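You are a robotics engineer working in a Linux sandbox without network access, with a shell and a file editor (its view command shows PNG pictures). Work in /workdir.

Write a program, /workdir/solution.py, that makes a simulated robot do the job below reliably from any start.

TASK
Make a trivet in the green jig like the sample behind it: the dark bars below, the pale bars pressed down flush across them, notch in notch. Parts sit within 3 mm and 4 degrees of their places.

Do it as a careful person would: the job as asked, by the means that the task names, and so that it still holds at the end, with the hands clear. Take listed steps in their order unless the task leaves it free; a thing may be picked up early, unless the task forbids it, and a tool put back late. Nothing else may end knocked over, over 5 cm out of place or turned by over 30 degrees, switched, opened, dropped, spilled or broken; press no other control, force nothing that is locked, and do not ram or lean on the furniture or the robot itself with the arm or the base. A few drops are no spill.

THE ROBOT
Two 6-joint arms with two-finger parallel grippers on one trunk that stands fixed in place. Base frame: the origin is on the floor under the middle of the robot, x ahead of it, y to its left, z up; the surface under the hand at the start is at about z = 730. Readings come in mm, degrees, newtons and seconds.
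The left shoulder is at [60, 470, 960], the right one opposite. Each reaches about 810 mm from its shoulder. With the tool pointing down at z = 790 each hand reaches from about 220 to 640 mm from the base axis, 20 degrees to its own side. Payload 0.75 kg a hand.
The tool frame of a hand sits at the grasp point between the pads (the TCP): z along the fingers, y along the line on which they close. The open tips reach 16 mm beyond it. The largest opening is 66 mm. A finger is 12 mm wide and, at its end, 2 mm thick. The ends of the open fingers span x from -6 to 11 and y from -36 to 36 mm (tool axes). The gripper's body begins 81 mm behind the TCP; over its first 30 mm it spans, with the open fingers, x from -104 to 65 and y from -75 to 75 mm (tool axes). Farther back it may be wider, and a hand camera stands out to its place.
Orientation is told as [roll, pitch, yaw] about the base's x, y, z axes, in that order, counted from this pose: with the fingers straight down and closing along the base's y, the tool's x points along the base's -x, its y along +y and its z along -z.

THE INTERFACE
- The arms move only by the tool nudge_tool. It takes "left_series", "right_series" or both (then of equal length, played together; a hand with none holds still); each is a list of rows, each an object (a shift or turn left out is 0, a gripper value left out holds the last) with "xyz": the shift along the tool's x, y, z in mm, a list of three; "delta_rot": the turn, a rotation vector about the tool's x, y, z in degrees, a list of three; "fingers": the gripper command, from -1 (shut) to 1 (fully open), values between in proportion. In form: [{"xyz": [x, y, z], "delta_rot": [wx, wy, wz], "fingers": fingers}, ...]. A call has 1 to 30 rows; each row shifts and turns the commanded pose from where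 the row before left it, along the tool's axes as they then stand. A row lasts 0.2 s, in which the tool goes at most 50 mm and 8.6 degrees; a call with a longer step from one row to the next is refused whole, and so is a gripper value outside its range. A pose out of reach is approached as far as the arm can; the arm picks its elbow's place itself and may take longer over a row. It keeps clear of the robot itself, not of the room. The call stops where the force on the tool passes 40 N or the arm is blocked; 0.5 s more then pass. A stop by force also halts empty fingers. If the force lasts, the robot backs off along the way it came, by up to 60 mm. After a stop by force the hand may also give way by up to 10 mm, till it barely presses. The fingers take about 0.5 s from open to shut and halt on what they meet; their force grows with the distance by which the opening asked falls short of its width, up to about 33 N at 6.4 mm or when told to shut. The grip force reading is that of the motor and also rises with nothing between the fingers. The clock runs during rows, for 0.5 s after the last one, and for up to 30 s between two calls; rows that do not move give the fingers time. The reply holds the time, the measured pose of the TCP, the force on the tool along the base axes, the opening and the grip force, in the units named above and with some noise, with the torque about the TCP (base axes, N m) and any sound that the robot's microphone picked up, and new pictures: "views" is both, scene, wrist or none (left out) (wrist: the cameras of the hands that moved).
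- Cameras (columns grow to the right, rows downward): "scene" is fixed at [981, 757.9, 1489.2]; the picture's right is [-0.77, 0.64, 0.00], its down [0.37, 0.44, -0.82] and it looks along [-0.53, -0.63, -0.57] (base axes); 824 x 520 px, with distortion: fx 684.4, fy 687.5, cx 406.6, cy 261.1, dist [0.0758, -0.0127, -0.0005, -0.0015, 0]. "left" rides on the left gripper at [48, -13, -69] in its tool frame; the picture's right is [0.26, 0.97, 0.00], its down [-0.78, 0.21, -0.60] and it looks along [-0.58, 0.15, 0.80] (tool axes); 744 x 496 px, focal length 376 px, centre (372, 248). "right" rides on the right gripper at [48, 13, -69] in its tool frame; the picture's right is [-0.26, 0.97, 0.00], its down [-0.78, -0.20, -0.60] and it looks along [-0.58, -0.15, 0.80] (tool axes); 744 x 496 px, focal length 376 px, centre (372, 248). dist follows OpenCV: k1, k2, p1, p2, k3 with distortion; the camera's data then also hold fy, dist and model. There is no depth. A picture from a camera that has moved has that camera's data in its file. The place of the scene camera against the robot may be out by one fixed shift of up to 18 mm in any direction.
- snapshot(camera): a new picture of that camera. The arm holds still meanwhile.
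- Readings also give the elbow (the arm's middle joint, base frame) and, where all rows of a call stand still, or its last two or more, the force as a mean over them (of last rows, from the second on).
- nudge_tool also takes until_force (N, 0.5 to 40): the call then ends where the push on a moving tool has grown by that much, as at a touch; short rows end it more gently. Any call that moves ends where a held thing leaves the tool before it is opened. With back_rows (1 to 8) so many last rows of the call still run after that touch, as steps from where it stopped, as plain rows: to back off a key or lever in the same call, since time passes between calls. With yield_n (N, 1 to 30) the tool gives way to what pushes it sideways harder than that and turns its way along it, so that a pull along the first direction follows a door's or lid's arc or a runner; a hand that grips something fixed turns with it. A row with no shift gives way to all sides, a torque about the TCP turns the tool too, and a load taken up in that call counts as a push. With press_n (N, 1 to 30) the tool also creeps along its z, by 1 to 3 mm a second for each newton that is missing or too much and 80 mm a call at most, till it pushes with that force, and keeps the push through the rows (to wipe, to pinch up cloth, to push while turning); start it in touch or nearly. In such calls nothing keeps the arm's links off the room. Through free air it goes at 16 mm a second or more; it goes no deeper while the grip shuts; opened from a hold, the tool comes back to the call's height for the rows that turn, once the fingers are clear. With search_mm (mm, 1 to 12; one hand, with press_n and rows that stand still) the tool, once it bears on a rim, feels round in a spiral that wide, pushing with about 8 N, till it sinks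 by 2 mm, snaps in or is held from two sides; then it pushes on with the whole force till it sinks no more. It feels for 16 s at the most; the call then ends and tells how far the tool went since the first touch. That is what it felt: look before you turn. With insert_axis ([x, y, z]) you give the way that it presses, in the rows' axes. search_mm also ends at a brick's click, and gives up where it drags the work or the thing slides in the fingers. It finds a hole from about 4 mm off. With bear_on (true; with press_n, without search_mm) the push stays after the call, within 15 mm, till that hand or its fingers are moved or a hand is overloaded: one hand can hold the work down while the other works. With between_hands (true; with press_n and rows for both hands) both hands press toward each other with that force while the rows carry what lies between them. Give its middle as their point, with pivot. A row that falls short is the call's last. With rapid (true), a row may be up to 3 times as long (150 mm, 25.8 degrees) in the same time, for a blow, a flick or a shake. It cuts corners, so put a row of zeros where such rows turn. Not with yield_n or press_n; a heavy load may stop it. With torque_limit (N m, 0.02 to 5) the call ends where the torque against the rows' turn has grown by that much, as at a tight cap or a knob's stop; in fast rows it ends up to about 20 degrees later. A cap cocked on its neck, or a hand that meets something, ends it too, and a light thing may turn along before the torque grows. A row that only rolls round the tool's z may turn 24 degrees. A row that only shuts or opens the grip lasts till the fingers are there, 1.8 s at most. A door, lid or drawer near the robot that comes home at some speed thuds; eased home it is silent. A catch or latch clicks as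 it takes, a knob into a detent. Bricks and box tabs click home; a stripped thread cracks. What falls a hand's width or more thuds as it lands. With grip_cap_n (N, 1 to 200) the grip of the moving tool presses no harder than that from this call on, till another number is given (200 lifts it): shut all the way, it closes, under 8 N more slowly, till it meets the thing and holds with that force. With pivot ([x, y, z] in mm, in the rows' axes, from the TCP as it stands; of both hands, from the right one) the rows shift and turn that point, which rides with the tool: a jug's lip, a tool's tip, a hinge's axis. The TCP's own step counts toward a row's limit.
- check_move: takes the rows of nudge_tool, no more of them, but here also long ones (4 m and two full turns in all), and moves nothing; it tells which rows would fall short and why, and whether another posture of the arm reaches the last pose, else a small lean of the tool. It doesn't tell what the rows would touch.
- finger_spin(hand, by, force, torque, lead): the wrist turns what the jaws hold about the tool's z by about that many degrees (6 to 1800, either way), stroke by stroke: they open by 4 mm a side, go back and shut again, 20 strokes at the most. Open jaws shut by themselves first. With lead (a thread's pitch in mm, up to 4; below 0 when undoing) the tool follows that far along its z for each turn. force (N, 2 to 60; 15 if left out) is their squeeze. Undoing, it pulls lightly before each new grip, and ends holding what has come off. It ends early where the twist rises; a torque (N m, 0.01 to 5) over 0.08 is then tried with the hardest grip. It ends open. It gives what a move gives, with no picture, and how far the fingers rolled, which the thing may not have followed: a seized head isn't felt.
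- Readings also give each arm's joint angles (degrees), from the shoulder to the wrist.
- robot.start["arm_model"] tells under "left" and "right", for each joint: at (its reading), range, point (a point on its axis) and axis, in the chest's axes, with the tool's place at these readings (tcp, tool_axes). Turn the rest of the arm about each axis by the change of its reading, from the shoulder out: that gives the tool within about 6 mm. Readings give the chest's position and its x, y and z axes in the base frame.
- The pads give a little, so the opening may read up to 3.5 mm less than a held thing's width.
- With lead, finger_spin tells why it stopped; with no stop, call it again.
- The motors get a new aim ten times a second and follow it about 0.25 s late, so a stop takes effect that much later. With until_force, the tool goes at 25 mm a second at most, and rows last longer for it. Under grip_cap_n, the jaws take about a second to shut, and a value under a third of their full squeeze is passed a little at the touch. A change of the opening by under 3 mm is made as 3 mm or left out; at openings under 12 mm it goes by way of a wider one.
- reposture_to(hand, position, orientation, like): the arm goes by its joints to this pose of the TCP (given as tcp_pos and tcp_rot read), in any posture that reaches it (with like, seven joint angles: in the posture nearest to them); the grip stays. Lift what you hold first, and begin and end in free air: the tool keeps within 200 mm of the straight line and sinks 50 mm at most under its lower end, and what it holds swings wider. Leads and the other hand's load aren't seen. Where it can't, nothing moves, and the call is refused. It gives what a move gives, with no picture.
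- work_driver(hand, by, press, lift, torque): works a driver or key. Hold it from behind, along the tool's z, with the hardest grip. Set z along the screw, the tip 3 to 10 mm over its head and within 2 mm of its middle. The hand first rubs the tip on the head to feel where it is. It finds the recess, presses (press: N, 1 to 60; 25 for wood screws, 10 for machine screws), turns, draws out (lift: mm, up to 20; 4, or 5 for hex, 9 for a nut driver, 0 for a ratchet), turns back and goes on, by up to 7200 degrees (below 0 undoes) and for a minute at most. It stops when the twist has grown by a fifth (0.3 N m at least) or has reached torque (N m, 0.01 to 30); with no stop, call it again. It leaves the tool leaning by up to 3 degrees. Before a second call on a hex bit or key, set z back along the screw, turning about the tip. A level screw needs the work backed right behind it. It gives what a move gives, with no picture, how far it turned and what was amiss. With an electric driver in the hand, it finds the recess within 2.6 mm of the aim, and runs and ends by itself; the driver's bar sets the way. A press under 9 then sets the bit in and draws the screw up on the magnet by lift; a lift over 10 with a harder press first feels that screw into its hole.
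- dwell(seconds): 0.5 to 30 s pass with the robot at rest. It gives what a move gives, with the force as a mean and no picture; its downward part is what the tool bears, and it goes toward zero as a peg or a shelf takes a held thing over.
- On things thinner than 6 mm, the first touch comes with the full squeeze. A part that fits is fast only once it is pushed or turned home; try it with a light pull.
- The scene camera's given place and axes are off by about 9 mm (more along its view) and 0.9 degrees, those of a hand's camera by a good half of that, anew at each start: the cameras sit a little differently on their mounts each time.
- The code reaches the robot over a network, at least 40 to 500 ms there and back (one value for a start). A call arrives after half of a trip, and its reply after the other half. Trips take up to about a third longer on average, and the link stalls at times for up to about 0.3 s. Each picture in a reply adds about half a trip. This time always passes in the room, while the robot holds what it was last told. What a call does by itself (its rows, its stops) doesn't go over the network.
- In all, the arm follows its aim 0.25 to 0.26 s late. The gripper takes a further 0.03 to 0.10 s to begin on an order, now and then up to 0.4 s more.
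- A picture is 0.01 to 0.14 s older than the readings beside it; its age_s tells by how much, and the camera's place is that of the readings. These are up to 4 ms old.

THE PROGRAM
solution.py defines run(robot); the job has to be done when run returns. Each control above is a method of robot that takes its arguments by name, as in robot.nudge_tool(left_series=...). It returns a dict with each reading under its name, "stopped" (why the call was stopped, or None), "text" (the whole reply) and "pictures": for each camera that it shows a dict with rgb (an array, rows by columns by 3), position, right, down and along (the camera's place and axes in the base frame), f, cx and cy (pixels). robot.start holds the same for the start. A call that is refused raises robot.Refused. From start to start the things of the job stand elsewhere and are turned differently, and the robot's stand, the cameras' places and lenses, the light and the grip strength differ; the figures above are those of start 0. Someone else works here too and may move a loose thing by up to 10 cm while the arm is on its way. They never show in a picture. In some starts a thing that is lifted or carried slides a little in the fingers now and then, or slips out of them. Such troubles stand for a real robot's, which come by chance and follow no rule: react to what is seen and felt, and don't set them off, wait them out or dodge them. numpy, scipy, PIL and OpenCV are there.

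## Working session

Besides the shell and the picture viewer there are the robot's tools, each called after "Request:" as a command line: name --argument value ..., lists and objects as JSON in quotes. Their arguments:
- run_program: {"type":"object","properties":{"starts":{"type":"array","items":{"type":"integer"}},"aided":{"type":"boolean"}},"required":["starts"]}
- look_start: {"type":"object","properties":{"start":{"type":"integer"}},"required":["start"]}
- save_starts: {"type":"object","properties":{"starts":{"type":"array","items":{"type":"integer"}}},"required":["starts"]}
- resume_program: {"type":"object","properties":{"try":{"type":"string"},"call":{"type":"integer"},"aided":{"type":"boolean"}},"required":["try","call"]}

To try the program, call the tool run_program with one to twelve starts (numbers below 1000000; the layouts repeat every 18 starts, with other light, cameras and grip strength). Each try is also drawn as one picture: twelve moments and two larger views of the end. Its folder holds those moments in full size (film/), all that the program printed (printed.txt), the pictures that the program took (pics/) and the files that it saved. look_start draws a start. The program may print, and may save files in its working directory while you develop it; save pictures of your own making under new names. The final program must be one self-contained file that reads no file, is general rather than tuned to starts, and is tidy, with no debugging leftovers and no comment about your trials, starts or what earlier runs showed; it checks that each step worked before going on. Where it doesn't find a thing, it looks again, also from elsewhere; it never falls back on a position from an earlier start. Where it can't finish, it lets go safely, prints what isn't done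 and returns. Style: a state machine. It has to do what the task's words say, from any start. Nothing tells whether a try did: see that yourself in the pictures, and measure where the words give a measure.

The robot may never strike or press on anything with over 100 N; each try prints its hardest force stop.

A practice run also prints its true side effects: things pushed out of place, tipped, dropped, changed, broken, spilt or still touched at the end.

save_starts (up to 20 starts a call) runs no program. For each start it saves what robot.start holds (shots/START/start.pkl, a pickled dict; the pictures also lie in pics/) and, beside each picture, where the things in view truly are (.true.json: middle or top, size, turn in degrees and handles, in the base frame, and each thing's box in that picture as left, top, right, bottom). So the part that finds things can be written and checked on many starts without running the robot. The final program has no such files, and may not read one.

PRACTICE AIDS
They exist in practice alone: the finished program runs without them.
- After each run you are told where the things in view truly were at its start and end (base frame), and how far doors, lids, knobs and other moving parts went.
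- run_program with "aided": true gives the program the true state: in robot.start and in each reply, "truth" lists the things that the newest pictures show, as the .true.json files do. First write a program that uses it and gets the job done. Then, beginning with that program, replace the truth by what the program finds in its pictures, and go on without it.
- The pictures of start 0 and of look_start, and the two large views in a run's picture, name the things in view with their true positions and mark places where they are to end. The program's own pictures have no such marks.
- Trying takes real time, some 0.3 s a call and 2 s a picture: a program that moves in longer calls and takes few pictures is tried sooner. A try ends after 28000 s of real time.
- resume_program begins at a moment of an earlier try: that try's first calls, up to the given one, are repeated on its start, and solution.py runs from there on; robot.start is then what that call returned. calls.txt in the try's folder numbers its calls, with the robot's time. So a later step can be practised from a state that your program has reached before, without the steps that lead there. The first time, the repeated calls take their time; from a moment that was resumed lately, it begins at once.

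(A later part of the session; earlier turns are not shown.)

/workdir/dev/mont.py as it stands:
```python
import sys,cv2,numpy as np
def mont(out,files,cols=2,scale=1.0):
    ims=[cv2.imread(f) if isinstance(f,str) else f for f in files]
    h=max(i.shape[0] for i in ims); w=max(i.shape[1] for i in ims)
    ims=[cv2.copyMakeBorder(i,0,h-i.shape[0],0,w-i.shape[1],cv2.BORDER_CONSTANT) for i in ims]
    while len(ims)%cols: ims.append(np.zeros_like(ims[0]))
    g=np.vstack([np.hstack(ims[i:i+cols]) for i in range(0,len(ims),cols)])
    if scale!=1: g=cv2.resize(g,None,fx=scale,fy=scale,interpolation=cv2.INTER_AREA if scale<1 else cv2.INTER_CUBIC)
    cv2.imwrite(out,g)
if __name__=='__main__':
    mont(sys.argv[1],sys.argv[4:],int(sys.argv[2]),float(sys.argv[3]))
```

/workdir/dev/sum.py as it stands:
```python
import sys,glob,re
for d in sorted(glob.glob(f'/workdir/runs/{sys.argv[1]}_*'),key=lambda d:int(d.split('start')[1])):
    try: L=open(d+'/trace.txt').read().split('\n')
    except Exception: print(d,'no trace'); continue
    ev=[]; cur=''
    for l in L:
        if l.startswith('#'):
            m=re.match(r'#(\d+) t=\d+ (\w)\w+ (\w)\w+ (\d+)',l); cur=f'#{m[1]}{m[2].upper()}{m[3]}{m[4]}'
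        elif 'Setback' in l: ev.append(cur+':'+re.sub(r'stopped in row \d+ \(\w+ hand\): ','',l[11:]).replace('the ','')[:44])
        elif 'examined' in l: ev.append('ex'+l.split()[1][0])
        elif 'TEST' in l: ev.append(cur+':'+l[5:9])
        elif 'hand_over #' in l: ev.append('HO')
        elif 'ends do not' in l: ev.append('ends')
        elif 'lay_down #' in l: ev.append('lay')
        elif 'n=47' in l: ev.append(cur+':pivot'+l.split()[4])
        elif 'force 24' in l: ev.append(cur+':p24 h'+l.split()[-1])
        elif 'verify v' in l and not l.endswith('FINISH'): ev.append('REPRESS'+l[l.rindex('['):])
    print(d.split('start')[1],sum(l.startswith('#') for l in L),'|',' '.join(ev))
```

Request:
run_program --starts '[123,124,125,126,127,128,129,130,131,132,133,134]'

```text
start 123: the program ran to its end; ended at 685 s after 382 calls; force stops 0; side effects: none; picture: runs/017_start123/film.png
truly, at the start (base frame, mm): long trivet bar middle [506.0, 161.0, 739.0], turned 2.0 degrees; medium trivet bar middle [483.0, 104.0, 739.0], turned 0.0 degrees; medium trivet bar middle [554.0, 250.0, 739.0], turned 23.0 degrees; short trivet bar middle [320.0, 164.0, 739.0], turned -81.0 degrees; short trivet bar middle [360.0, 170.0, 739.0], turned -90.0 degrees; long trivet bar middle [535.0, -256.0, 739.0], turned 0.0 degrees; medium trivet bar middle [486.0, -201.0, 739.0], turned 14.0 degrees; medium trivet bar middle [547.0, -332.0, 739.0], turned -7.0 degrees; short trivet bar middle [310.0, -153.0, 739.0], turned -75.0 degrees; short trivet bar middle [358.0, -293.0, 739.0], turned -96.0 degrees; tea light middle [560.0, 447.0, 738.0], turned -90.0 degrees
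truly, at the end (base frame, mm): long trivet bar middle [469.0, -41.0, 751.0], turned 0.0 degrees; medium trivet bar middle [469.0, -3.0, 751.0], turned 0.0 degrees; medium trivet bar middle [469.0, -79.0, 751.0], turned 180.0 degrees; short trivet bar middle [470.0, 35.0, 751.0], turned 0.0 degrees; short trivet bar middle [469.0, -117.0, 751.0], turned 180.0 degrees; long trivet bar middle [470.0, -40.0, 751.0], turned 90.0 degrees; medium trivet bar middle [432.0, -40.0, 751.0], turned 90.0 degrees; medium trivet bar middle [507.0, -41.0, 751.0], turned 90.0 degrees; short trivet bar middle [394.0, -40.0, 751.0], turned -90.0 degrees; short trivet bar middle [545.0, -41.0, 751.0], turned 90.0 degrees; tea light middle [560.0, 447.0, 738.0], turned -90.0 degrees
setbacks 1 calls 383 clock 685.3 real 866 cpu 60

start 124: the program ran to its end; ended at 851 s after 400 calls; force stops 0; side effects: none; picture: runs/017_start124/film.png
truly, at the start (base frame, mm): long trivet bar middle [545.0, 164.0, 739.0], turned -3.0 degrees; medium trivet bar middle [568.0, 113.0, 739.0], turned 1.0 degrees; medium trivet bar middle [589.0, 238.0, 739.0], turned -24.0 degrees; short trivet bar middle [340.0, 194.0, 739.0], turned -99.0 degrees; short trivet bar middle [390.0, 162.0, 739.0], turned -96.0 degrees; long trivet bar middle [563.0, -239.0, 739.0], turned -2.0 degrees; medium trivet bar middle [556.0, -180.0, 739.0], turned -1.0 degrees; medium trivet bar middle [556.0, -318.0, 739.0], turned -13.0 degrees; short trivet bar middle [375.0, -232.0, 739.0], turned -95.0 degrees; short trivet bar middle [425.0, -280.0, 739.0], turned -96.0 degrees
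truly, at the end (base frame, mm): long trivet bar middle [520.0, -40.0, 751.0], turned 0.0 degrees; medium trivet bar middle [520.0, -2.0, 751.0], turned 0.0 degrees; medium trivet bar middle [520.0, -78.0, 751.0], turned 0.0 degrees; short trivet bar middle [520.0, -116.0, 751.0], turned 180.0 degrees; short trivet bar middle [520.0, 36.0, 751.0], turned 0.0 degrees; long trivet bar middle [520.0, -40.0, 751.0], turned 90.0 degrees; medium trivet bar middle [558.0, -40.0, 751.0], turned 90.0 degrees; medium trivet bar middle [482.0, -41.0, 751.0], turned 90.0 degrees; short trivet bar middle [444.0, -40.0, 751.0], turned -90.0 degrees; short trivet bar middle [595.0, -41.0, 751.0], turned -90.0 degrees; fondue fork middle [624.0, 610.0, 818.0], turned -90.0 degrees; tea light middle [610.0, 447.0, 738.0], turned -90.0 degrees; burner cup middle [610.0, 525.0, 739.0], turned -90.0 degrees; fondue fork middle [668.0, 610.0, 818.0], turned -90.0 degrees
setbacks 2 calls 401 clock 850.7 real 988 cpu 60

start 125: the program ran to its end; ended at 1149 s after 496 calls; force stops 1, the hardest at 40 N; side effects: none; picture: runs/017_start125/film.png
truly, at the start (base frame, mm): long trivet bar middle [596.0, 210.0, 739.0], turned 5.0 degrees; medium trivet bar middle [578.0, 171.0, 739.0], turned 0.0 degrees; medium trivet bar middle [602.0, 298.0, 739.0], turned 19.0 degrees; short trivet bar middle [351.0, 178.0, 739.0], turned -96.0 degrees; short trivet bar middle [404.0, 229.0, 739.0], turned -96.0 degrees; long trivet bar middle [578.0, -195.0, 739.0], turned 5.0 degrees; medium trivet bar middle [550.0, -134.0, 739.0], turned 0.0 degrees; medium trivet bar middle [564.0, -244.0, 739.0], turned -7.0 degrees; short trivet bar middle [323.0, -181.0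, 739.0], turned -90.0 degrees; short trivet bar middle [385.0, -204.0, 739.0], turned -115.0 degrees; tea light middle [610.0, 497.0, 738.0], turned -90.0 degrees
truly, at the end (base frame, mm): long trivet bar middle [520.0, 10.0, 751.0], turned 0.0 degrees; medium trivet bar middle [520.0, 48.0, 751.0], turned 0.0 degrees; medium trivet bar middle [520.0, -28.0, 751.0], turned 0.0 degrees; short trivet bar middle [520.0, 86.0, 751.0], turned 0.0 degrees; short trivet bar middle [520.0, -66.0, 751.0], turned 0.0 degrees; long trivet bar middle [520.0, 10.0, 751.0], turned 90.0 degrees; medium trivet bar middle [558.0, 10.0, 751.0], turned 90.0 degrees; medium trivet bar middle [482.0, 10.0, 751.0], turned 90.0 degrees; short trivet bar middle [598.0, 10.0, 756.0], turned -90.0 degrees; short trivet bar middle [444.0, 10.0, 751.0], turned 90.0 degrees; tea light middle [610.0, 497.0, 738.0], turned -90.0 degrees; burner cup middle [610.0, 575.0, 739.0], turned -90.0 degrees; fondue fork middle [624.0, 660.0, 818.0], turned -90.0 degrees
Not done: the pale 124 mm bar is not in its place.
setbacks 2 calls 497 clock 1148.5 real 1365 cpu 146

start 126: the program ran to its end; ended at 695 s after 378 calls; force stops 0; side effects: none; picture: runs/017_start126/film.png
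truly, at the start (base frame, mm): long trivet bar middle [484.0, 120.0, 739.0], turned -4.0 degrees; medium trivet bar middle [549.0, 51.0, 739.0], turned 0.0 degrees; medium trivet bar middle [524.0, 180.0, 739.0], turned 12.0 degrees; short trivet bar middle [245.0, 53.0, 739.0], turned -95.0 degrees; short trivet bar middle [295.0, 142.0, 739.0], turned -93.0 degrees; long trivet bar middle [478.0, -305.0, 739.0], turned -2.0 degrees; medium trivet bar middle [538.0, -258.0, 739.0], turned 175.0 degrees; medium trivet bar middle [488.0, -369.0, 739.0], turned -2.0 degrees; short trivet bar middle [262.0, -335.0, 739.0], turned -81.0 degrees; short trivet bar middle [321.0, -344.0, 739.0], turned -101.0 degrees; sample trivet middle [690.0, -90.0, 739.0], turned -90.0 degrees
truly, at the end (base frame, mm): long trivet bar middle [419.0, -91.0, 751.0], turned 180.0 degrees; medium trivet bar middle [419.0, -129.0, 751.0], turned 180.0 degrees; medium trivet bar middle [419.0, -53.0, 751.0], turned 0.0 degrees; short trivet bar middle [420.0, -167.0, 751.0], turned 0.0 degrees; short trivet bar middle [420.0, -15.0, 751.0], turned 180.0 degrees; long trivet bar middle [420.0, -90.0, 751.0], turned 90.0 degrees; medium trivet bar middle [458.0, -91.0, 751.0], turned -90.0 degrees; medium trivet bar middle [382.0, -90.0, 751.0], turned 90.0 degrees; short trivet bar middle [344.0, -91.0, 751.0], turned -90.0 degrees; short trivet bar middle [495.0, -91.0, 751.0], turned 90.0 degrees; fondue fork middle [524.0, 560.0, 818.0], turned -90.0 degrees; tea light middle [510.0, 397.0, 738.0], turned -90.0 degrees; burner cup middle [510.0, 475.0, 739.0], turned -90.0 degrees; fondue fork middle [568.0, 560.0, 818.0], turned -90.0 degrees; fondue fork middle [612.0, 560.0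, 818.0], turned -90.0 degrees; fork holder middle [590.0, 560.0, 773.0], turned 0.0 degrees
setbacks 0 calls 379 clock 695.2 real 887 cpu 63

start 127: the program ran to its end; ended at 782 s after 394 calls; force stops 0; side effects: none; picture: runs/017_start127/film.png
truly, at the start (base frame, mm): long trivet bar middle [554.0, 111.0, 739.0], turned -1.0 degrees; medium trivet bar middle [524.0, 55.0, 739.0], turned 4.0 degrees; medium trivet bar middle [547.0, 181.0, 739.0], turned -10.0 degrees; short trivet bar middle [297.0, 38.0, 739.0], turned -100.0 degrees; short trivet bar middle [370.0, 160.0, 739.0], turned -90.0 degrees; long trivet bar middle [537.0, -286.0, 739.0], turned -1.0 degrees; medium trivet bar middle [540.0, -236.0, 739.0], turned 4.0 degrees; medium trivet bar middle [594.0, -361.0, 739.0], turned 1.0 degrees; short trivet bar middle [309.0, -245.0, 739.0], turned -78.0 degrees; short trivet bar middle [385.0, -303.0, 739.0], turned 95.0 degrees
truly, at the end (base frame, mm): long trivet bar middle [470.0, -90.0, 751.0], turned 180.0 degrees; medium trivet bar middle [470.0, -52.0, 751.0], turned 0.0 degrees; medium trivet bar middle [470.0, -128.0, 751.0], turned 180.0 degrees; short trivet bar middle [470.0, -166.0, 751.0], turned -180.0 degrees; short trivet bar middle [470.0, -14.0, 751.0], turned -180.0 degrees; long trivet bar middle [469.0, -90.0, 751.0], turned 90.0 degrees; medium trivet bar middle [507.0, -90.0, 751.0], turned 90.0 degrees; medium trivet bar middle [432.0, -90.0, 751.0], turned 90.0 degrees; short trivet bar middle [394.0, -90.0, 751.0], turned -90.0 degrees; short trivet bar middle [545.0, -91.0, 751.0], turned 90.0 degrees; fondue fork middle [574.0, 560.0, 818.0], turned -90.0 degrees; burner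 cup middle [560.0, 475.0, 739.0], turned -90.0 degrees; tea light middle [560.0, 397.0, 738.0], turned -90.0 degrees; fondue fork middle [618.0, 560.0, 818.0], turned -90.0 degrees; fondue fork middle [662.0, 560.0, 818.0], turned -90.0 degrees; fork holder middle [640.0, 560.0, 773.0], turned 0.0 degrees
setbacks 2 calls 395 clock 781.9 real 934 cpu 58

start 128: the program ran to its end; ended at 753 s after 389 calls; force stops 0; side effects: none; picture: runs/017_start128/film.png
truly, at the start (base frame, mm): long trivet bar middle [607.0, 272.0, 739.0], turned 1.0 degrees; medium trivet bar middle [558.0, 226.0, 739.0], turned 1.0 degrees; medium trivet bar middle [536.0, 354.0, 739.0], turned -32.0 degrees; short trivet bar middle [377.0, 257.0, 739.0], turned -93.0 degrees; short trivet bar middle [422.0, 279.0, 739.0], turned -93.0 degrees; long trivet bar middle [561.0, -154.0, 739.0], turned -4.0 degrees; medium trivet bar middle [557.0, -101.0, 739.0], turned -8.0 degrees; medium trivet bar middle [605.0, -212.0, 739.0], turned -3.0 degrees; short trivet bar middle [335.0, -126.0, 739.0], turned -95.0 degrees; short trivet bar middle [397.0, -156.0, 739.0], turned -69.0 degrees
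truly, at the end (base frame, mm): long trivet bar middle [520.0, 60.0, 751.0], turned 0.0 degrees; medium trivet bar middle [520.0, 22.0, 751.0], turned 0.0 degrees; medium trivet bar middle [520.0, 98.0, 751.0], turned 0.0 degrees; short trivet bar middle [520.0, 136.0, 751.0], turned 0.0 degrees; short trivet bar middle [520.0, -16.0, 751.0], turned 180.0 degrees; long trivet bar middle [520.0, 60.0, 751.0], turned 90.0 degrees; medium trivet bar middle [482.0, 60.0, 751.0], turned 90.0 degrees; medium trivet bar middle [558.0, 60.0, 751.0], turned 90.0 degrees; short trivet bar middle [444.0, 60.0, 751.0], turned -90.0 degrees; short trivet bar middle [596.0, 60.0, 751.0], turned -90.0 degrees; tea light middle [610.0, 547.0, 738.0], turned -90.0 degrees; burner cup middle [610.0, 625.0, 739.0], turned -90.0 degrees; fondue fork middle [624.0, 710.0, 818.0], turned -90.0 degrees
setbacks 1 calls 390 clock 753.1 real 929 cpu 55

start 129: the program ran to its end; ended at 689 s after 378 calls; force stops 0; side effects: none; picture: runs/017_start129/film.png
truly, at the start (base frame, mm): long trivet bar middle [534.0, 150.0, 739.0], turned 1.0 degrees; medium trivet bar middle [495.0, 107.0, 739.0], turned 2.0 degrees; medium trivet bar middle [610.0, 231.0, 739.0], turned -27.0 degrees; short trivet bar middle [293.0, 98.0, 739.0], turned -74.0 degrees; short trivet bar middle [361.0, 218.0, 739.0], turned -87.0 degrees; long trivet bar middle [501.0, -240.0, 739.0], turned -1.0 degrees; medium trivet bar middle [561.0, -189.0, 739.0], turned 3.0 degrees; medium trivet bar middle [526.0, -283.0, 739.0], turned -2.0 degrees; short trivet bar middle [315.0, -228.0, 739.0], turned -91.0 degrees; short trivet bar middle [369.0, -254.0, 739.0], turned -89.0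 degrees
truly, at the end (base frame, mm): long trivet bar middle [469.0, -41.0, 751.0], turned 0.0 degrees; medium trivet bar middle [469.0, -79.0, 751.0], turned 180.0 degrees; medium trivet bar middle [469.0, -3.0, 751.0], turned 0.0 degrees; short trivet bar middle [470.0, 35.0, 751.0], turned 0.0 degrees; short trivet bar middle [469.0, -117.0, 751.0], turned 180.0 degrees; long trivet bar middle [470.0, -40.0, 751.0], turned 90.0 degrees; medium trivet bar middle [507.0, -41.0, 751.0], turned 90.0 degrees; medium trivet bar middle [432.0, -40.0, 751.0], turned 90.0 degrees; short trivet bar middle [394.0, -41.0, 751.0], turned -90.0 degrees; short trivet bar middle [545.0, -41.0, 751.0], turned 90.0 degrees; tea light middle [560.0, 447.0, 738.0], turned -90.0 degrees; fondue fork middle [574.0, 610.0, 818.0], turned -90.0 degrees; burner cup middle [560.0, 525.0, 739.0], turned -90.0 degrees; fondue fork middle [618.0, 610.0, 818.0], turned -90.0 degrees; fondue fork middle [662.0, 610.0, 818.0], turned -90.0 degrees; fork holder middle [640.0, 610.0, 773.0], turned 0.0 degrees
setbacks 0 calls 379 clock 688.8 real 867 cpu 48

start 130: the program ran to its end; ended at 605 s after 357 calls; force stops 0; side effects: none; picture: runs/017_start130/film.png
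truly, at the start (base frame, mm): long trivet bar middle [482.0, 72.0, 739.0], turned -1.0 degrees; medium trivet bar middle [550.0, 22.0, 739.0], turned 0.0 degrees; medium trivet bar middle [549.0, 135.0, 739.0], turned -9.0 degrees; short trivet bar middle [252.0, 28.0, 739.0], turned -81.0 degrees; short trivet bar middle [319.0, 83.0, 739.0], turned -94.0 degrees; long trivet bar middle [459.0, -341.0, 739.0], turned -2.0 degrees; medium trivet bar middle [541.0, -282.0, 739.0], turned 4.0 degrees; medium trivet bar middle [434.0, -401.0, 739.0], turned 6.0 degrees; short trivet bar middle [258.0, -295.0, 739.0], turned -78.0 degrees; short trivet bar middle [307.0, -397.0, 739.0], turned -93.0 degrees; sample trivet middle [690.0, -140.0, 739.0], turned -90.0 degrees
truly, at the end (base frame, mm): long trivet bar middle [420.0, -140.0, 751.0], turned 180.0 degrees; medium trivet bar middle [420.0, -178.0, 751.0], turned 180.0 degrees; medium trivet bar middle [420.0, -102.0, 751.0], turned 180.0 degrees; short trivet bar middle [420.0, -64.0, 751.0], turned 180.0 degrees; short trivet bar middle [420.0, -216.0, 751.0], turned 0.0 degrees; long trivet bar middle [420.0, -140.0, 751.0], turned 90.0 degrees; medium trivet bar middle [458.0, -140.0, 751.0], turned 90.0 degrees; medium trivet bar middle [382.0, -140.0, 751.0], turned 90.0 degrees; short trivet bar middle [496.0, -141.0, 751.0], turned -90.0 degrees; short trivet bar middle [344.0, -140.0, 751.0], turned -90.0 degrees; fondue fork middle [524.0, 510.0, 818.0], turned -90.0 degrees; fondue fork middle [568.0, 510.0, 818.0], turned -90.0 degrees; burner cup middle [510.0, 425.0, 739.0], turned -90.0 degrees; tea light middle [510.0, 347.0, 738.0], turned -90.0 degrees; fondue fork middle [612.0, 510.0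, 818.0], turned -90.0 degrees; fork holder middle [590.0, 510.0, 773.0], turned 0.0 degrees
setbacks 0 calls 358 clock 604.6 real 786 cpu 46

start 131: the program ran to its end; ended at 644 s after 368 calls; force stops 0; side effects: none; picture: runs/017_start131/film.png
truly, at the start (base frame, mm): long trivet bar middle [494.0, 59.0, 739.0], turned 4.0 degrees; medium trivet bar middle [537.0, 1.0, 739.0], turned -1.0 degrees; medium trivet bar middle [480.0, 160.0, 739.0], turned 28.0 degrees; short trivet bar middle [300.0, -16.0, 739.0], turned -87.0 degrees; short trivet bar middle [354.0, 69.0, 739.0], turned -88.0 degrees; long trivet bar middle [588.0, -343.0, 739.0], turned 2.0 degrees; medium trivet bar middle [482.0, -293.0, 739.0], turned 0.0 degrees; medium trivet bar middle [576.0, -414.0, 739.0], turned 3.0 degrees; short trivet bar middle [307.0, -274.0, 739.0], turned -95.0 degrees; short trivet bar middle [407.0, -378.0, 739.0], turned -75.0 degrees; tea light middle [560.0, 347.0, 738.0], turned -90.0 degrees
truly, at the end (base frame, mm): long trivet bar middle [470.0, -141.0, 751.0], turned 0.0 degrees; medium trivet bar middle [470.0, -179.0, 751.0], turned 0.0 degrees; medium trivet bar middle [470.0, -103.0, 751.0], turned 180.0 degrees; short trivet bar middle [470.0, -217.0, 751.0], turned -180.0 degrees; short trivet bar middle [470.0, -65.0, 751.0], turned -180.0 degrees; long trivet bar middle [470.0, -140.0, 751.0], turned 90.0 degrees; medium trivet bar middle [508.0, -141.0, 751.0], turned 90.0 degrees; medium trivet bar middle [432.0, -141.0, 751.0], turned 90.0 degrees; short trivet bar middle [394.0, -141.0, 751.0], turned -90.0 degrees; short trivet bar middle [546.0, -141.0, 751.0], turned -90.0 degrees; tea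 light middle [560.0, 347.0, 738.0], turned -90.0 degrees
Not done: the dark 218 mm bar is not in its place.
setbacks 1 calls 369 clock 644.4 real 857 cpu 57

start 132: the program ran to its end; ended at 786 s after 400 calls; force stops 0; side effects: none; picture: runs/017_start132/film.png
truly, at the start (base frame, mm): long trivet bar middle [558.0, 157.0, 739.0], turned 4.0 degrees; medium trivet bar middle [505.0, 112.0, 739.0], turned -4.0 degrees; medium trivet bar middle [577.0, 215.0, 739.0], turned 13.0 degrees; short trivet bar middle [324.0, 110.0, 739.0], turned -94.0 degrees; short trivet bar middle [420.0, 222.0, 739.0], turned -91.0 degrees; long trivet bar middle [497.0, -244.0, 739.0], turned 2.0 degrees; medium trivet bar middle [558.0, -205.0, 739.0], turned 2.0 degrees; medium trivet bar middle [539.0, -323.0, 739.0], turned 16.0 degrees; short trivet bar middle [275.0, -188.0, 739.0], turned -88.0 degrees; short trivet bar middle [309.0, -179.0, 739.0], turned -92.0 degrees; tea light middle [560.0, 447.0, 738.0], turned -90.0 degrees; sample sign middle [740.0, 155.0, 750.0], turned -90.0 degrees
truly, at the end (base frame, mm): long trivet bar middle [469.0, -41.0, 751.0], turned 0.0 degrees; medium trivet bar middle [469.0, -3.0, 751.0], turned 0.0 degrees; medium trivet bar middle [469.0, -79.0, 751.0], turned 180.0 degrees; short trivet bar middle [470.0, 35.0, 751.0], turned 0.0 degrees; short trivet bar middle [470.0, -117.0, 751.0], turned 180.0 degrees; long trivet bar middle [470.0, -40.0, 751.0], turned 90.0 degrees; medium trivet bar middle [432.0, -40.0, 751.0], turned 90.0 degrees; medium trivet bar middle [508.0, -41.0, 751.0], turned 90.0 degrees; short trivet bar middle [394.0, -41.0, 751.0], turned -90.0 degrees;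 short trivet bar middle [545.0, -41.0, 751.0], turned 90.0 degrees; tea light middle [560.0, 447.0, 738.0], turned -90.0 degrees; burner cup middle [560.0, 525.0, 739.0], turned -90.0 degrees
setbacks 0 calls 401 clock 785.6 real 952 cpu 55

start 133: the program ran to its end; ended at 673 s after 381 calls; force stops 0; side effects: none; picture: runs/017_start133/film.png
truly, at the start (base frame, mm): long trivet bar middle [517.0, 165.0, 739.0], turned 1.0 degrees; medium trivet bar middle [538.0, 125.0, 739.0], turned -1.0 degrees; medium trivet bar middle [489.0, 226.0, 739.0], turned -13.0 degrees; short trivet bar middle [299.0, 211.0, 739.0], turned -74.0 degrees; short trivet bar middle [368.0, 169.0, 739.0], turned -94.0 degrees; long trivet bar middle [522.0, -243.0, 739.0], turned -3.0 degrees; medium trivet bar middle [511.0, -189.0, 739.0], turned -4.0 degrees; medium trivet bar middle [506.0, -320.0, 739.0], turned -10.0 degrees; short trivet bar middle [301.0, -260.0, 739.0], turned -86.0 degrees; short trivet bar middle [360.0, -232.0, 739.0], turned -72.0 degrees; tea light middle [560.0, 447.0, 738.0], turned -90.0 degrees
truly, at the end (base frame, mm): long trivet bar middle [469.0, -41.0, 751.0], turned 0.0 degrees; medium trivet bar middle [469.0, -79.0, 751.0], turned 180.0 degrees; medium trivet bar middle [470.0, -3.0, 751.0], turned 0.0 degrees; short trivet bar middle [470.0, 35.0, 751.0], turned 0.0 degrees; short trivet bar middle [470.0, -117.0, 751.0], turned -180.0 degrees; long trivet bar middle [470.0, -40.0, 751.0], turned 90.0 degrees; medium trivet bar middle [508.0, -41.0, 751.0], turned 90.0 degrees; medium trivet bar middle [432.0, -40.0, 751.0], turned 90.0 degrees; short trivet bar middle [394.0, -40.0, 751.0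], turned -90.0 degrees; short trivet bar middle [545.0, -41.0, 751.0], turned 90.0 degrees; tea light middle [560.0, 447.0, 738.0], turned -90.0 degrees; fondue fork middle [574.0, 610.0, 818.0], turned -90.0 degrees; burner cup middle [560.0, 525.0, 739.0], turned -90.0 degrees; fondue fork middle [618.0, 610.0, 818.0], turned -90.0 degrees; fondue fork middle [662.0, 610.0, 818.0], turned -90.0 degrees; fork holder middle [640.0, 610.0, 773.0], turned 0.0 degrees
setbacks 1 calls 382 clock 673.2 real 864 cpu 48

start 134: the program ran to its end; ended at 563 s after 351 calls; force stops 0; side effects: none; picture: runs/017_start134/film.png
truly, at the start (base frame, mm): long trivet bar middle [462.0, 212.0, 739.0], turned -7.0 degrees; medium trivet bar middle [527.0, 154.0, 739.0], turned -1.0 degrees; medium trivet bar middle [461.0, 277.0, 739.0], turned 5.0 degrees; short trivet bar middle [239.0, 176.0, 739.0], turned -86.0 degrees; short trivet bar middle [305.0, 235.0, 739.0], turned -87.0 degrees; long trivet bar middle [495.0, -188.0, 739.0], turned -4.0 degrees; medium trivet bar middle [546.0, -138.0, 739.0], turned -1.0 degrees; medium trivet bar middle [448.0, -263.0, 739.0], turned -6.0 degrees; short trivet bar middle [272.0, -249.0, 739.0], turned -97.0 degrees; short trivet bar middle [249.0, -99.0, 739.0], turned -98.0 degrees; tea light middle [510.0, 497.0, 738.0], turned -90.0 degrees; sample sign middle [690.0, 205.0, 750.0], turned -90.0 degrees
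truly, at the end (base frame, mm): long trivet bar middle [420.0, 9.0, 751.0], turned 0.0 degrees; medium trivet bar middle [419.0, -29.0, 751.0], turned 0.0 degrees; medium trivet bar middle [420.0, 47.0, 751.0], turned 0.0 degrees; short trivet bar middle [420.0, -66.0, 751.0], turned -180.0 degrees; short trivet bar middle [420.0, 85.0, 751.0], turned 0.0 degrees; long trivet bar middle [420.0, 10.0, 751.0], turned 90.0 degrees; medium trivet bar middle [458.0, 10.0, 751.0], turned 90.0 degrees; medium trivet bar middle [382.0, 9.0, 751.0], turned 90.0 degrees; short trivet bar middle [344.0, 10.0, 751.0], turned -90.0 degrees; short trivet bar middle [495.0, 9.0, 751.0], turned 90.0 degrees; tea light middle [510.0, 497.0, 738.0], turned -90.0 degrees; fondue fork middle [524.0, 660.0, 818.0], turned -90.0 degrees; burner cup middle [510.0, 575.0, 739.0], turned -90.0 degrees; fondue fork middle [568.0, 660.0, 818.0], turned -90.0 degrees; fondue fork middle [612.0, 660.0, 818.0], turned -90.0 degrees; fondue pot middle [670.0, 535.0, 765.0], turned 0.0 degrees
setbacks 1 calls 352 clock 563.3 real 754 cpu 44
```

```bash
cd /workdir; dev/py dev/sum.py 017 | cut -c1-220; grep -n "^#" runs/017_start125/trace.txt | cut -c1-200
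```

```text
123 13 | exT #146Ld190:GRASP: held thing left tool; commanded pose  exT lay ends exT
124 12 | #78Rd124:p24 h1.1 #78Rd124:p24 h1.4 lay #316Rp190:CARRY: bar has slipped out #316Rp190:RECOVER: held thing left tool; commanded pos exT
125 12 | lay #351Lp124:INSERT: bar has moved in fingers lay exT #374Lp124:RELEASE: force on tool passed its limit at 4 exF exF exF exF exF exF
126 14 | lay exT lay ends exT
127 15 | #104Ld218:GRASP: held thing left tool; commanded pose  exT #116Ld218:GRASP: held thing left tool; commanded pose  exT lay lay exT
128 12 | #137Ld124:PUSH_IN: bar did not go down lay lay
129 12 | lay lay
130 12 | lay exT
131 12 | lay #309Rp124:GRASP: held thing left tool; commanded pose  exT REPRESS['d218', 'p124'] -> CHOOSE exT
132 14 | lay lay lay ends exT
133 12 | lay #326Rp124:GRASP: held thing left tool; commanded pose  exT
134 10 | #264Rp190:PUSH_IN: bar did not go down
14:#16 t=74 left dark 124 mm bar [352.  179.8 739. ] -> 4 cost 0.1 tilt -0 off -20 roll 0 lean 0
47:#51 t=129 left dark 190 mm bar [579.5 168.  739. ] -> 3 cost 0.8 tilt -14 off -17 roll 0 lean 0
76:#82 t=174 left dark 218 mm bar [598.5 206.8 739. ] -> 2 cost 1.7 tilt 24 off 14 roll 0 lean 0
107:#114 t=226 left dark 190 mm bar [605.5 295.2 739. ] -> 1 cost 4.1 tilt 32 off 50 roll 0 lean 0
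141:#149 t=281 left dark 124 mm bar [406.  227.4 739. ] -> [348. -36.] cost 4.6 tilt -0 off -20 roll 0 lean 0
158:#165 t=308 right dark 124 mm bar [348.4 -36.  739. ] -> 0 cost 0.5 tilt 14 off -23 roll 0 lean 0
193:#202 t=369 right pale 124 mm bar [ 381.7 -206.6  739. ] -> 0 cost 0.5 tilt 14 off -22 roll 0 lean 0
229:#239 t=427 right pale 190 mm bar [ 560.3 -249.2  739. ] -> 1 cost 0.8 tilt -14 off -17 roll 0 lean 0
260:#272 t=485 right pale 218 mm bar [ 575.7 -199.9  739. ] -> 2 cost 2.4 tilt 14 off 54 roll 0 lean 0
295:#311 t=558 right pale 190 mm bar [ 548.4 -138.4  739. ] -> 3 cost 4.7 tilt 32 off 52 roll 0 lean 0
331:#351 t=634 left pale 124 mm bar [ 319.8 -182.7  739. ] -> 4 cost 14.2 tilt 24 off 50 roll 0 lean -16
358:#374 t=693 left pale 124 mm bar [431.9 167.9 739. ] -> 4 cost 14.6 tilt -24 off -51 roll 0 lean 16
```

View /workdir/runs/017_start125/film.png

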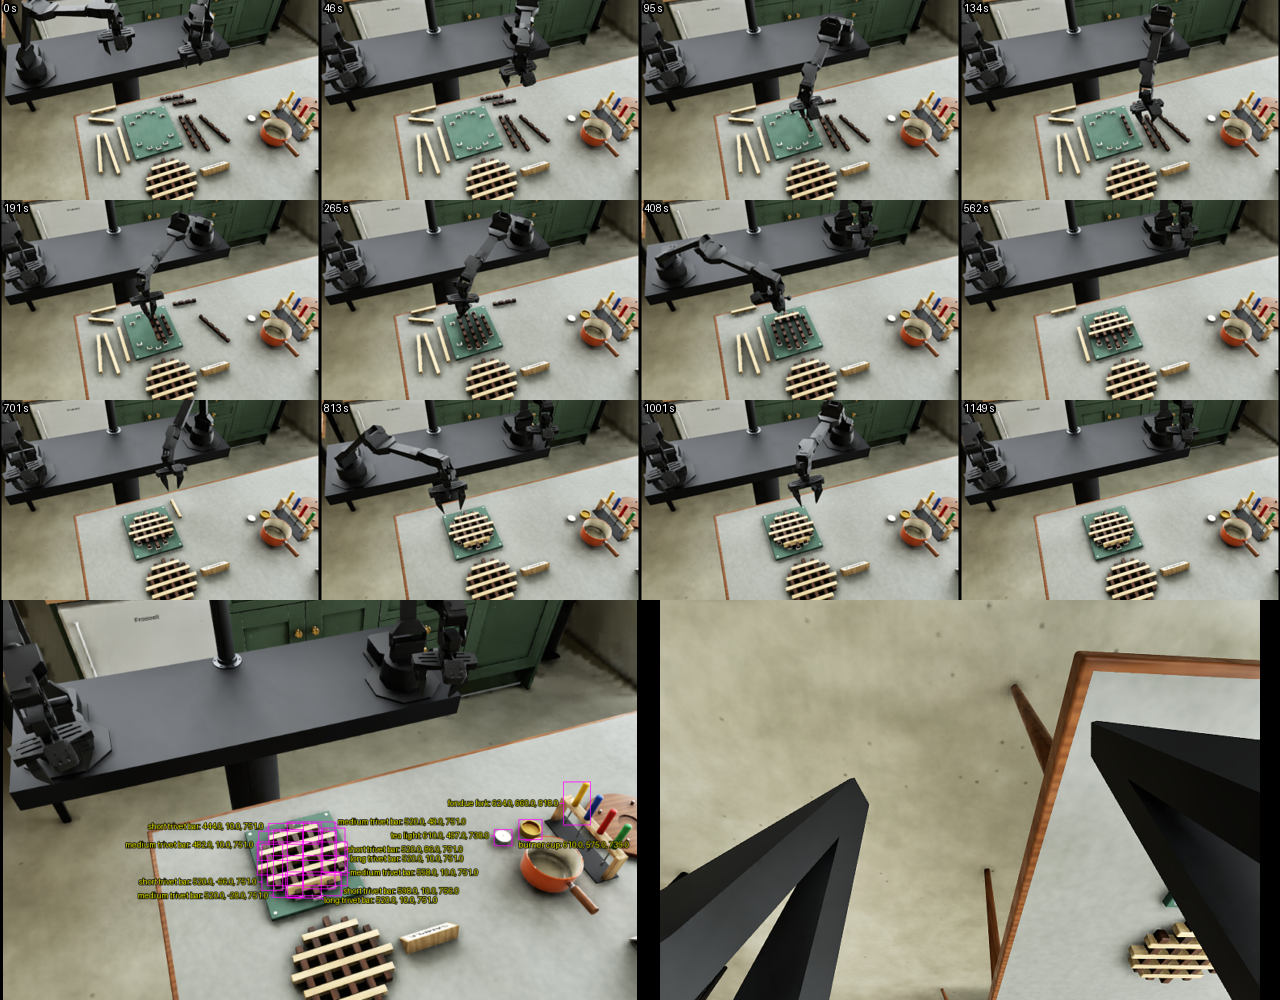

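```bash
cd /workdir; sed -n '331,470p' runs/017_start125/trace.txt | cut -c1-200; ls runs/017_start125 | tail -60 | tr '\n' ' '
```

```text
#351 t=634 left pale 124 mm bar [ 319.8 -182.7  739. ] -> 4 cost 14.2 tilt 24 off 50 roll 0 lean -16
   fit v80 approach n=2 0.95  bar [ 0.7 -0.7  0. ] [0.  0.  0.1] tool [-0.1  0.6  0.4] op 49.7
     hover #353 [-0.9 -0.4 31.5]
   fit v81 approach n=2 0.90  bar [0.4 0.  0. ] [0. 0. 0.] tool [-0.4 -0.2  0.1] op 49.7
     creep #354 [ 1.6 -0.8 16.9]
     creep #355 [ 0.6 -0.5  5.4]
     creep #356 [ 0.5  0.5 -0.3]
   fit v82 carry n=3 0.94  bar [ 0.3 -0.1  0.8] [-0.4 -0.1 -0.4] tool [-0.3  0.2 -0. ] op 12.7
   fit v83 insert n=3 0.95  bar [-1.  -0.  -0.5] [ 0.2 -0.2  0.1] tool [-0.3  0.8 -0.7] op 12.7
   stopped in insert the bar has moved in the fingers
Setback in INSERT: the bar has moved in the fingers
   recover #360 -> CARRY
   fit v84 carry n=2 0.95  bar [-0. -0. -0.] [0.1 0.2 0. ] tool [-0.2 -0.1  0.1] op 12.7
   fit v85 lay_down n=3 0.96  bar [-0.1  0.   0.2] [-0.  -0.1 -0. ] tool [-0.3 -0.8  0.5] op 12.7
     hover #363 z ends [757.2 755.4] [ 0.1 -0.8  2.9]
     creep #364 z ends [744.2 743.9] [-4.8  5.   4.8]
     creep #365 z ends [739.8 739.5] [-4.4  4.9  4.4]
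     push #366 z ends [738.8 739.3] [0.7 1.3 2.2]
   lay_down #366 -> RELEASE
     push #367 z ends [738.8 739.4] [ 0.4 -2.6 -2.7]
   inspect ('table', False) -> CHOOSE
   find v86 left []
   examine p124 at [434. 164. 739.] [0. 0. 0.]
   fit v87 search n=18 0.90  bar [-2.   3.6 -0.5] [-0.6 -0.   0.2] tool [0. 0. 0.] op 65.9
   fit v88 search n=12 0.91  bar [-0.  0.  0.] [-0.  0.  0.] tool [0. 0. 0.] op 65.9
   examined True [431.9 167.6 738.5] [-0. -0.  0.]
   search #374 -> CHOOSE
#374 t=693 left pale 124 mm bar [431.9 167.9 739. ] -> 4 cost 14.6 tilt -24 off -51 roll 0 lean 16
   fit v89 approach n=2 0.87  bar [-0.8 -0.2  0. ] [ 0.  -0.   0.3] tool [ 0.5 -0.8  0.3] op 49.7
     hover #376 [-1.1 -0.2 33.6]
   fit v90 approach n=2 0.91  bar [0.9 0.1 0. ] [-0.   0.  -0.1] tool [-0.8 -0.3 -0.2] op 49.7
     creep #377 [-2.   0.5 15.9]
     creep #378 [ 0.3 -0.3  5.3]
     creep #379 [0.8 1.3 0.5]
     creep #380 [ 0.5  1.2 -0.7]
   fit v91 carry n=3 0.92  bar [-0.3 -0.1  0.2] [-0.4  0.3  0.3] tool [ 0.3 -0.2  0.2] op 13.0
   fit v92 insert n=2 0.89  bar [ 0.1 -0.   0. ] [ 0.  -0.1 -0. ] tool [-0.5  0.1 -0.5] op 13.0
     hover #384 along 1.1 across 1.1/0.8 h 39.1/40.1
   fit v93 insert n=2 0.92  bar [ 0. -0. -0.] [-0. -0.  0.] tool [ 0.2 -0.1  0.1] op 13.0
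     hover #385 along 1.3 across -2.4/-2.2 h 34.1/36.1
   fit v94 insert n=2 0.92  bar [ 0. -0. -0.] [-0. -0.  0.] tool [-0.5 -0.1 -0.3] op 13.0
     creep #386 along -1.1 across -1.3/-1.4 h 29.8/31.7
     creep #387 along -0.6 across 1.0/0.7 h 22.2/23.9
     creep #388 along 1.0 across 2.5/2.3 h 18.6/19.6
     creep #389 along 1.2 across 2.6/2.7 h 16.5/17.3
     creep #390 along -0.3 across -0.4/-0.1 h 15.8/16.9
     creep #391 along 0.5 across -1.7/-2.0 h 15.2/16.1
     push #392 along 1.0 across 1.6/2.9 h 11.9/9.1 F [ 11.8 -10.8   3. ] 4
     creep #393 along 1.2 across 0.6/3.1 h 13.4/8.9
     creep #394 along 0.5 across -0.2/2.5 h 12.5/8.2
     creep #395 along -0.0 across -1.3/1.5 h 10.4/6.1
     push #396 along 1.6 across -0.2/1.0 h 4.6/1.4 F [ 28.2 -21.5   5.5] 5
     push #397 along 3.0 across -0.5/2.6 h 4.3/-1.8 F [ 28.  -23.9   8.1] 10
   !call 398 stopped in row 4 (left hand): the force on the tool passed its limit at 40 N (the readings are from after the stop); the commanded pose is now the measured one []
   stopped in push stopped in row 4 (left hand): the force on the tool passed its limit at 40 N (the readings are from after the stop); the commanded pose is now the measured one
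   stopped in release stopped in row 4 (left hand): the force on the tool passed its limit at 40 N (the readings are from after the stop); the commanded pose is now the measured one
Setback in RELEASE: stopped in row 4 (left hand): the force on the tool passed its limit at 40 N (the readings are from after the stop); the commanded pose is now the measured one
   recover #398 -> RELEASE
     push #399 along 3.4 across -0.3/0.9 h 5.3/1.0 F [ 29.7 -21.1  -5. ] 0
   fit v95 inspect n=2 0.42  bar [ 0.2 -0.1  3.3] [ 0.3 -0.1  0.1] tool [-0.1 -0.1 -0.4] op 65.9
   inspect ('table', False) -> CHOOSE
   find v96 left []
   find v97 left []
   find v98 right []
   find v99 left []
   find v100 scene []
   examine p124 at [606.   4. 769.] [ 0.  0. 90.]
   examined False [606.   4. 769.] [ 0.  0. 90.]
   find v101 right []
   find v102 right []
   find v103 right []
   find v104 right []
   find v105 right []
   find v106 right []
   find v107 right []
   find v108 right []
   find v109 right []
   find v110 right []
   find v111 right []
   find v112 left []
   find v113 left []
   find v114 left []
   examine p124 at [592.5  20.  769. ] [ 0.  0. 85.]
   examined False [592.5  20.  769. ] [ 0.  0. 85.]
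   find v115 left []
   find v116 left []
   find v117 left []
   find v118 left []
   find v119 left []
   find v120 left []
   find v121 left []
   find v122 left []
   search #433 -> CHOOSE
   find v123 left []
   examine p124 at [602.   4. 751.] [ 0.  0. 90.]
   examined False [602.   4. 751.] [ 0.  0. 90.]
   find v124 left []
   find v125 right []
   find v126 left []
   examine p124 at [590.5  17.6 769. ] [ 0.  0. 88.]
   examined False [590.5  17.6 769. ] [ 0.  0. 88.]
   find v127 scene []
   find v128 right []
   find v129 right []
   find v130 right []
   find v131 right []
   find v132 right []
   find v133 right []
   find v134 right []
   find v135 right []
   find v136 right []
   find v137 right []
   find v138 right []
   find v139 left []
   find v140 left []
   find v141 left []
   find v142 left []
   find v143 left []
   find v144 left []
   find v145 left []
   find v146 left []
   find v147 left []
   find v148 left []
   find v149 left []
   search #464 -> CHOOSE
   find v150 left []
   examine p124 at [602.   4. 751.] [ 0.  0. 90.]
   examined False [602.   4. 751.] [ 0.  0. 90.]
   find v151 left []
   find v152 right []
   find v153 left []
   find v154 scene []
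   examine p124 at [606.   4. 769.] [ 0.  0. 90.]
   examined False [606.   4. 769.] [ 0.  0. 90.]
   find v155 right []
   find v156 right []
   find v157 right []
   find v158 right []
   find v159 right []
   find v160 right []
v117_find.jpg v118_find.jpg v119_find.jpg v120_find.jpg v121_find.jpg v122_find.jpg v123_find.jpg v124_find.jpg v125_find.jpg v126_find.jpg v127_find.jpg v128_find.jpg v129_find.jpg v130_find.jpg v131_find.jpg v132_find.jpg v133_find.jpg v134_find.jpg v135_find.jpg v136_find.jpg v137_find.jpg v138_find.jpg v139_find.jpg v140_find.jpg v141_find.jpg v142_find.jpg v143_find.jpg v144_find.jpg v145_find.jpg v146_find.jpg v147_find.jpg v148_find.jpg v149_find.jpg v150_find.jpg v151_find.jpg v152_find.jpg v153_find.jpg v154_find.jpg v155_find.jpg v156_find.jpg v157_find.jpg v158_find.jpg v159_find.jpg v160_find.jpg v161_find.jpg v162_find.jpg v163_find.jpg v164_find.jpg v165_find.jpg v166_find.jpg v167_find.jpg v168_find.jpg v169_find.jpg v170_find.jpg v171_find.jpg v172_find.jpg v173_find.jpg v174_find.jpg v175_find.jpg v176_find.jpg 
```

```bash
cd /workdir; grep -E "^#|Setback|examined|press_on|inspect|lay_down #|!call|verify v" runs/017_start131/trace.txt | tail -30 | cut -c1-420
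```

```text
   press_on right lean 1 p190 force 17 h -0.0
#210 t=372 right pale 218 mm bar [ 584.7 -341.5  739. ] -> 2 cost 0.1 tilt -0 off -20 roll 0 lean 0
   fit v63 inspect n=2 0.93  bar [ 0.2 -0.1 -0. ] [-0.2  0.8 -0. ] tool [ 0.5 -0.4 -0.3] op 66.0
   inspect [0.3 0.4] -> PRESS
   press_on right lean 0 p218 force 17 h -0.3
   press_on right lean 1 p218 force 17 h -0.1
#246 t=426 right pale 190 mm bar [ 478.1 -291.   739. ] -> 3 cost 0.1 tilt -0 off -20 roll 0 lean 0
   fit v70 inspect n=2 0.95  bar [-0.  -0.1 -0.4] [-0.1  0.2 -0.1] tool [ 0.3 -0.3  0.2] op 66.0
   inspect [ 0.1 -0.1] -> PRESS
   press_on right lean 1 p190 force 17 h 0.0
   press_on right lean 9 p190 force 17 h 0.1
#279 t=475 right pale 124 mm bar [ 302.8 -272.3  739. ] -> 0 cost 0.1 tilt -0 off -20 roll 0 lean 0
   fit v77 inspect n=2 0.97  bar [-0.3 -0.1 -0.2] [-0.1  0.7 -0.3] tool [ 0.2 -0.1 -0.1] op 66.0
   inspect [ 0.6 -0.1] -> PRESS
   press_on right lean 0 p124 force 17 h 0.1
   press_on right lean 1 p124 force 17 h 0.0
#309 t=518 right pale 124 mm bar [ 403.3 -376.8  739. ] -> 4 cost 0.1 tilt -0 off -20 roll 0 lean 0
   !call 316 stopped in row 5 (right hand): the held thing left the tool; the commanded pose is now the measured one []
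Setback in GRASP: stopped in row 5 (right hand): the held thing left the tool; the commanded pose is now the measured one
   examined True [ 404.5 -363.5  738.7] [ -1.  -0. 102.]
#320 t=549 right pale 124 mm bar [ 404.3 -363.7  739. ] -> 4 cost 0.1 tilt -0 off -20 roll 0 lean 0
   fit v89 inspect n=2 0.95  bar [ 0.5 -0.1  0.1] [-0.1 -0.  -0. ] tool [-0.9 -0.4  0.1] op 66.0
   inspect [0.5 0.1] -> PRESS
   press_on right lean 1 p124 force 17 h 0.2
   press_on right lean 10 p124 force 17 h 0.1
   verify v90 [('d124', [0.2, 1.3]), ('d190', [0.2, 2.2]), ('d218', [0.2, 2.5]), ('d190', [0.1, 2.0]), ('d124', [0.2, 1.4]), ('p124', [0.4, 1.3]), ('p190', [0.5, 1.4]), ('p218', [0.5, 1.4]), ('p190', [0.5, 0.8])] ['d218', 'p124'] -> CHOOSE
   examined True [ 390.6 -137.9  751.6] [ 3. -0. 90.]
   press_on right lean 0 p124 force 17 h 0.2
   press_on right lean 0 p124 force 17 h 0.3
   verify v94 [('d124', [0.2, 1.3]), ('d190', [0.2, 2.4]), ('d218', [0.3, 2.9]), ('d190', [0.2, 1.9]), ('d124', [0.2, 1.4]), ('p124', [0.4, 1.2]), ('p190', [0.5, 0.8]), ('p218', [0.4, 1.5]), ('p190', [0.4, 0.9]), ('p124', [0.3, 0.7])] ['d218'] -> FINISH
```

```bash
cd /workdir; dev/py dev/mont.py pics/m125.png 2 0.9 runs/017_start125/v094_insert.jpg runs/017_start125/v095_inspect.jpg runs/017_start125/v096_find.jpg runs/017_start125/v098_find.jpg; ls runs/017_start125/pics | tail -100 | head -30 | tr '\n' ' '
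```

```text
492_scene.json 492_scene.png 493_right.json 493_right.png 494_right.json 494_right.png 495_right.json 495_right.png 496_right.json 496_right.png 497_right.json 497_right.png 498_right.json 498_right.png 499_right.json 499_right.png 500_right.json 500_right.png 501_right.json 501_right.png 502_right.json 502_right.png 503_right.json 503_right.png 506_left.json 506_left.png 507_left.json 507_left.png 508_left.json 508_left.png 
```

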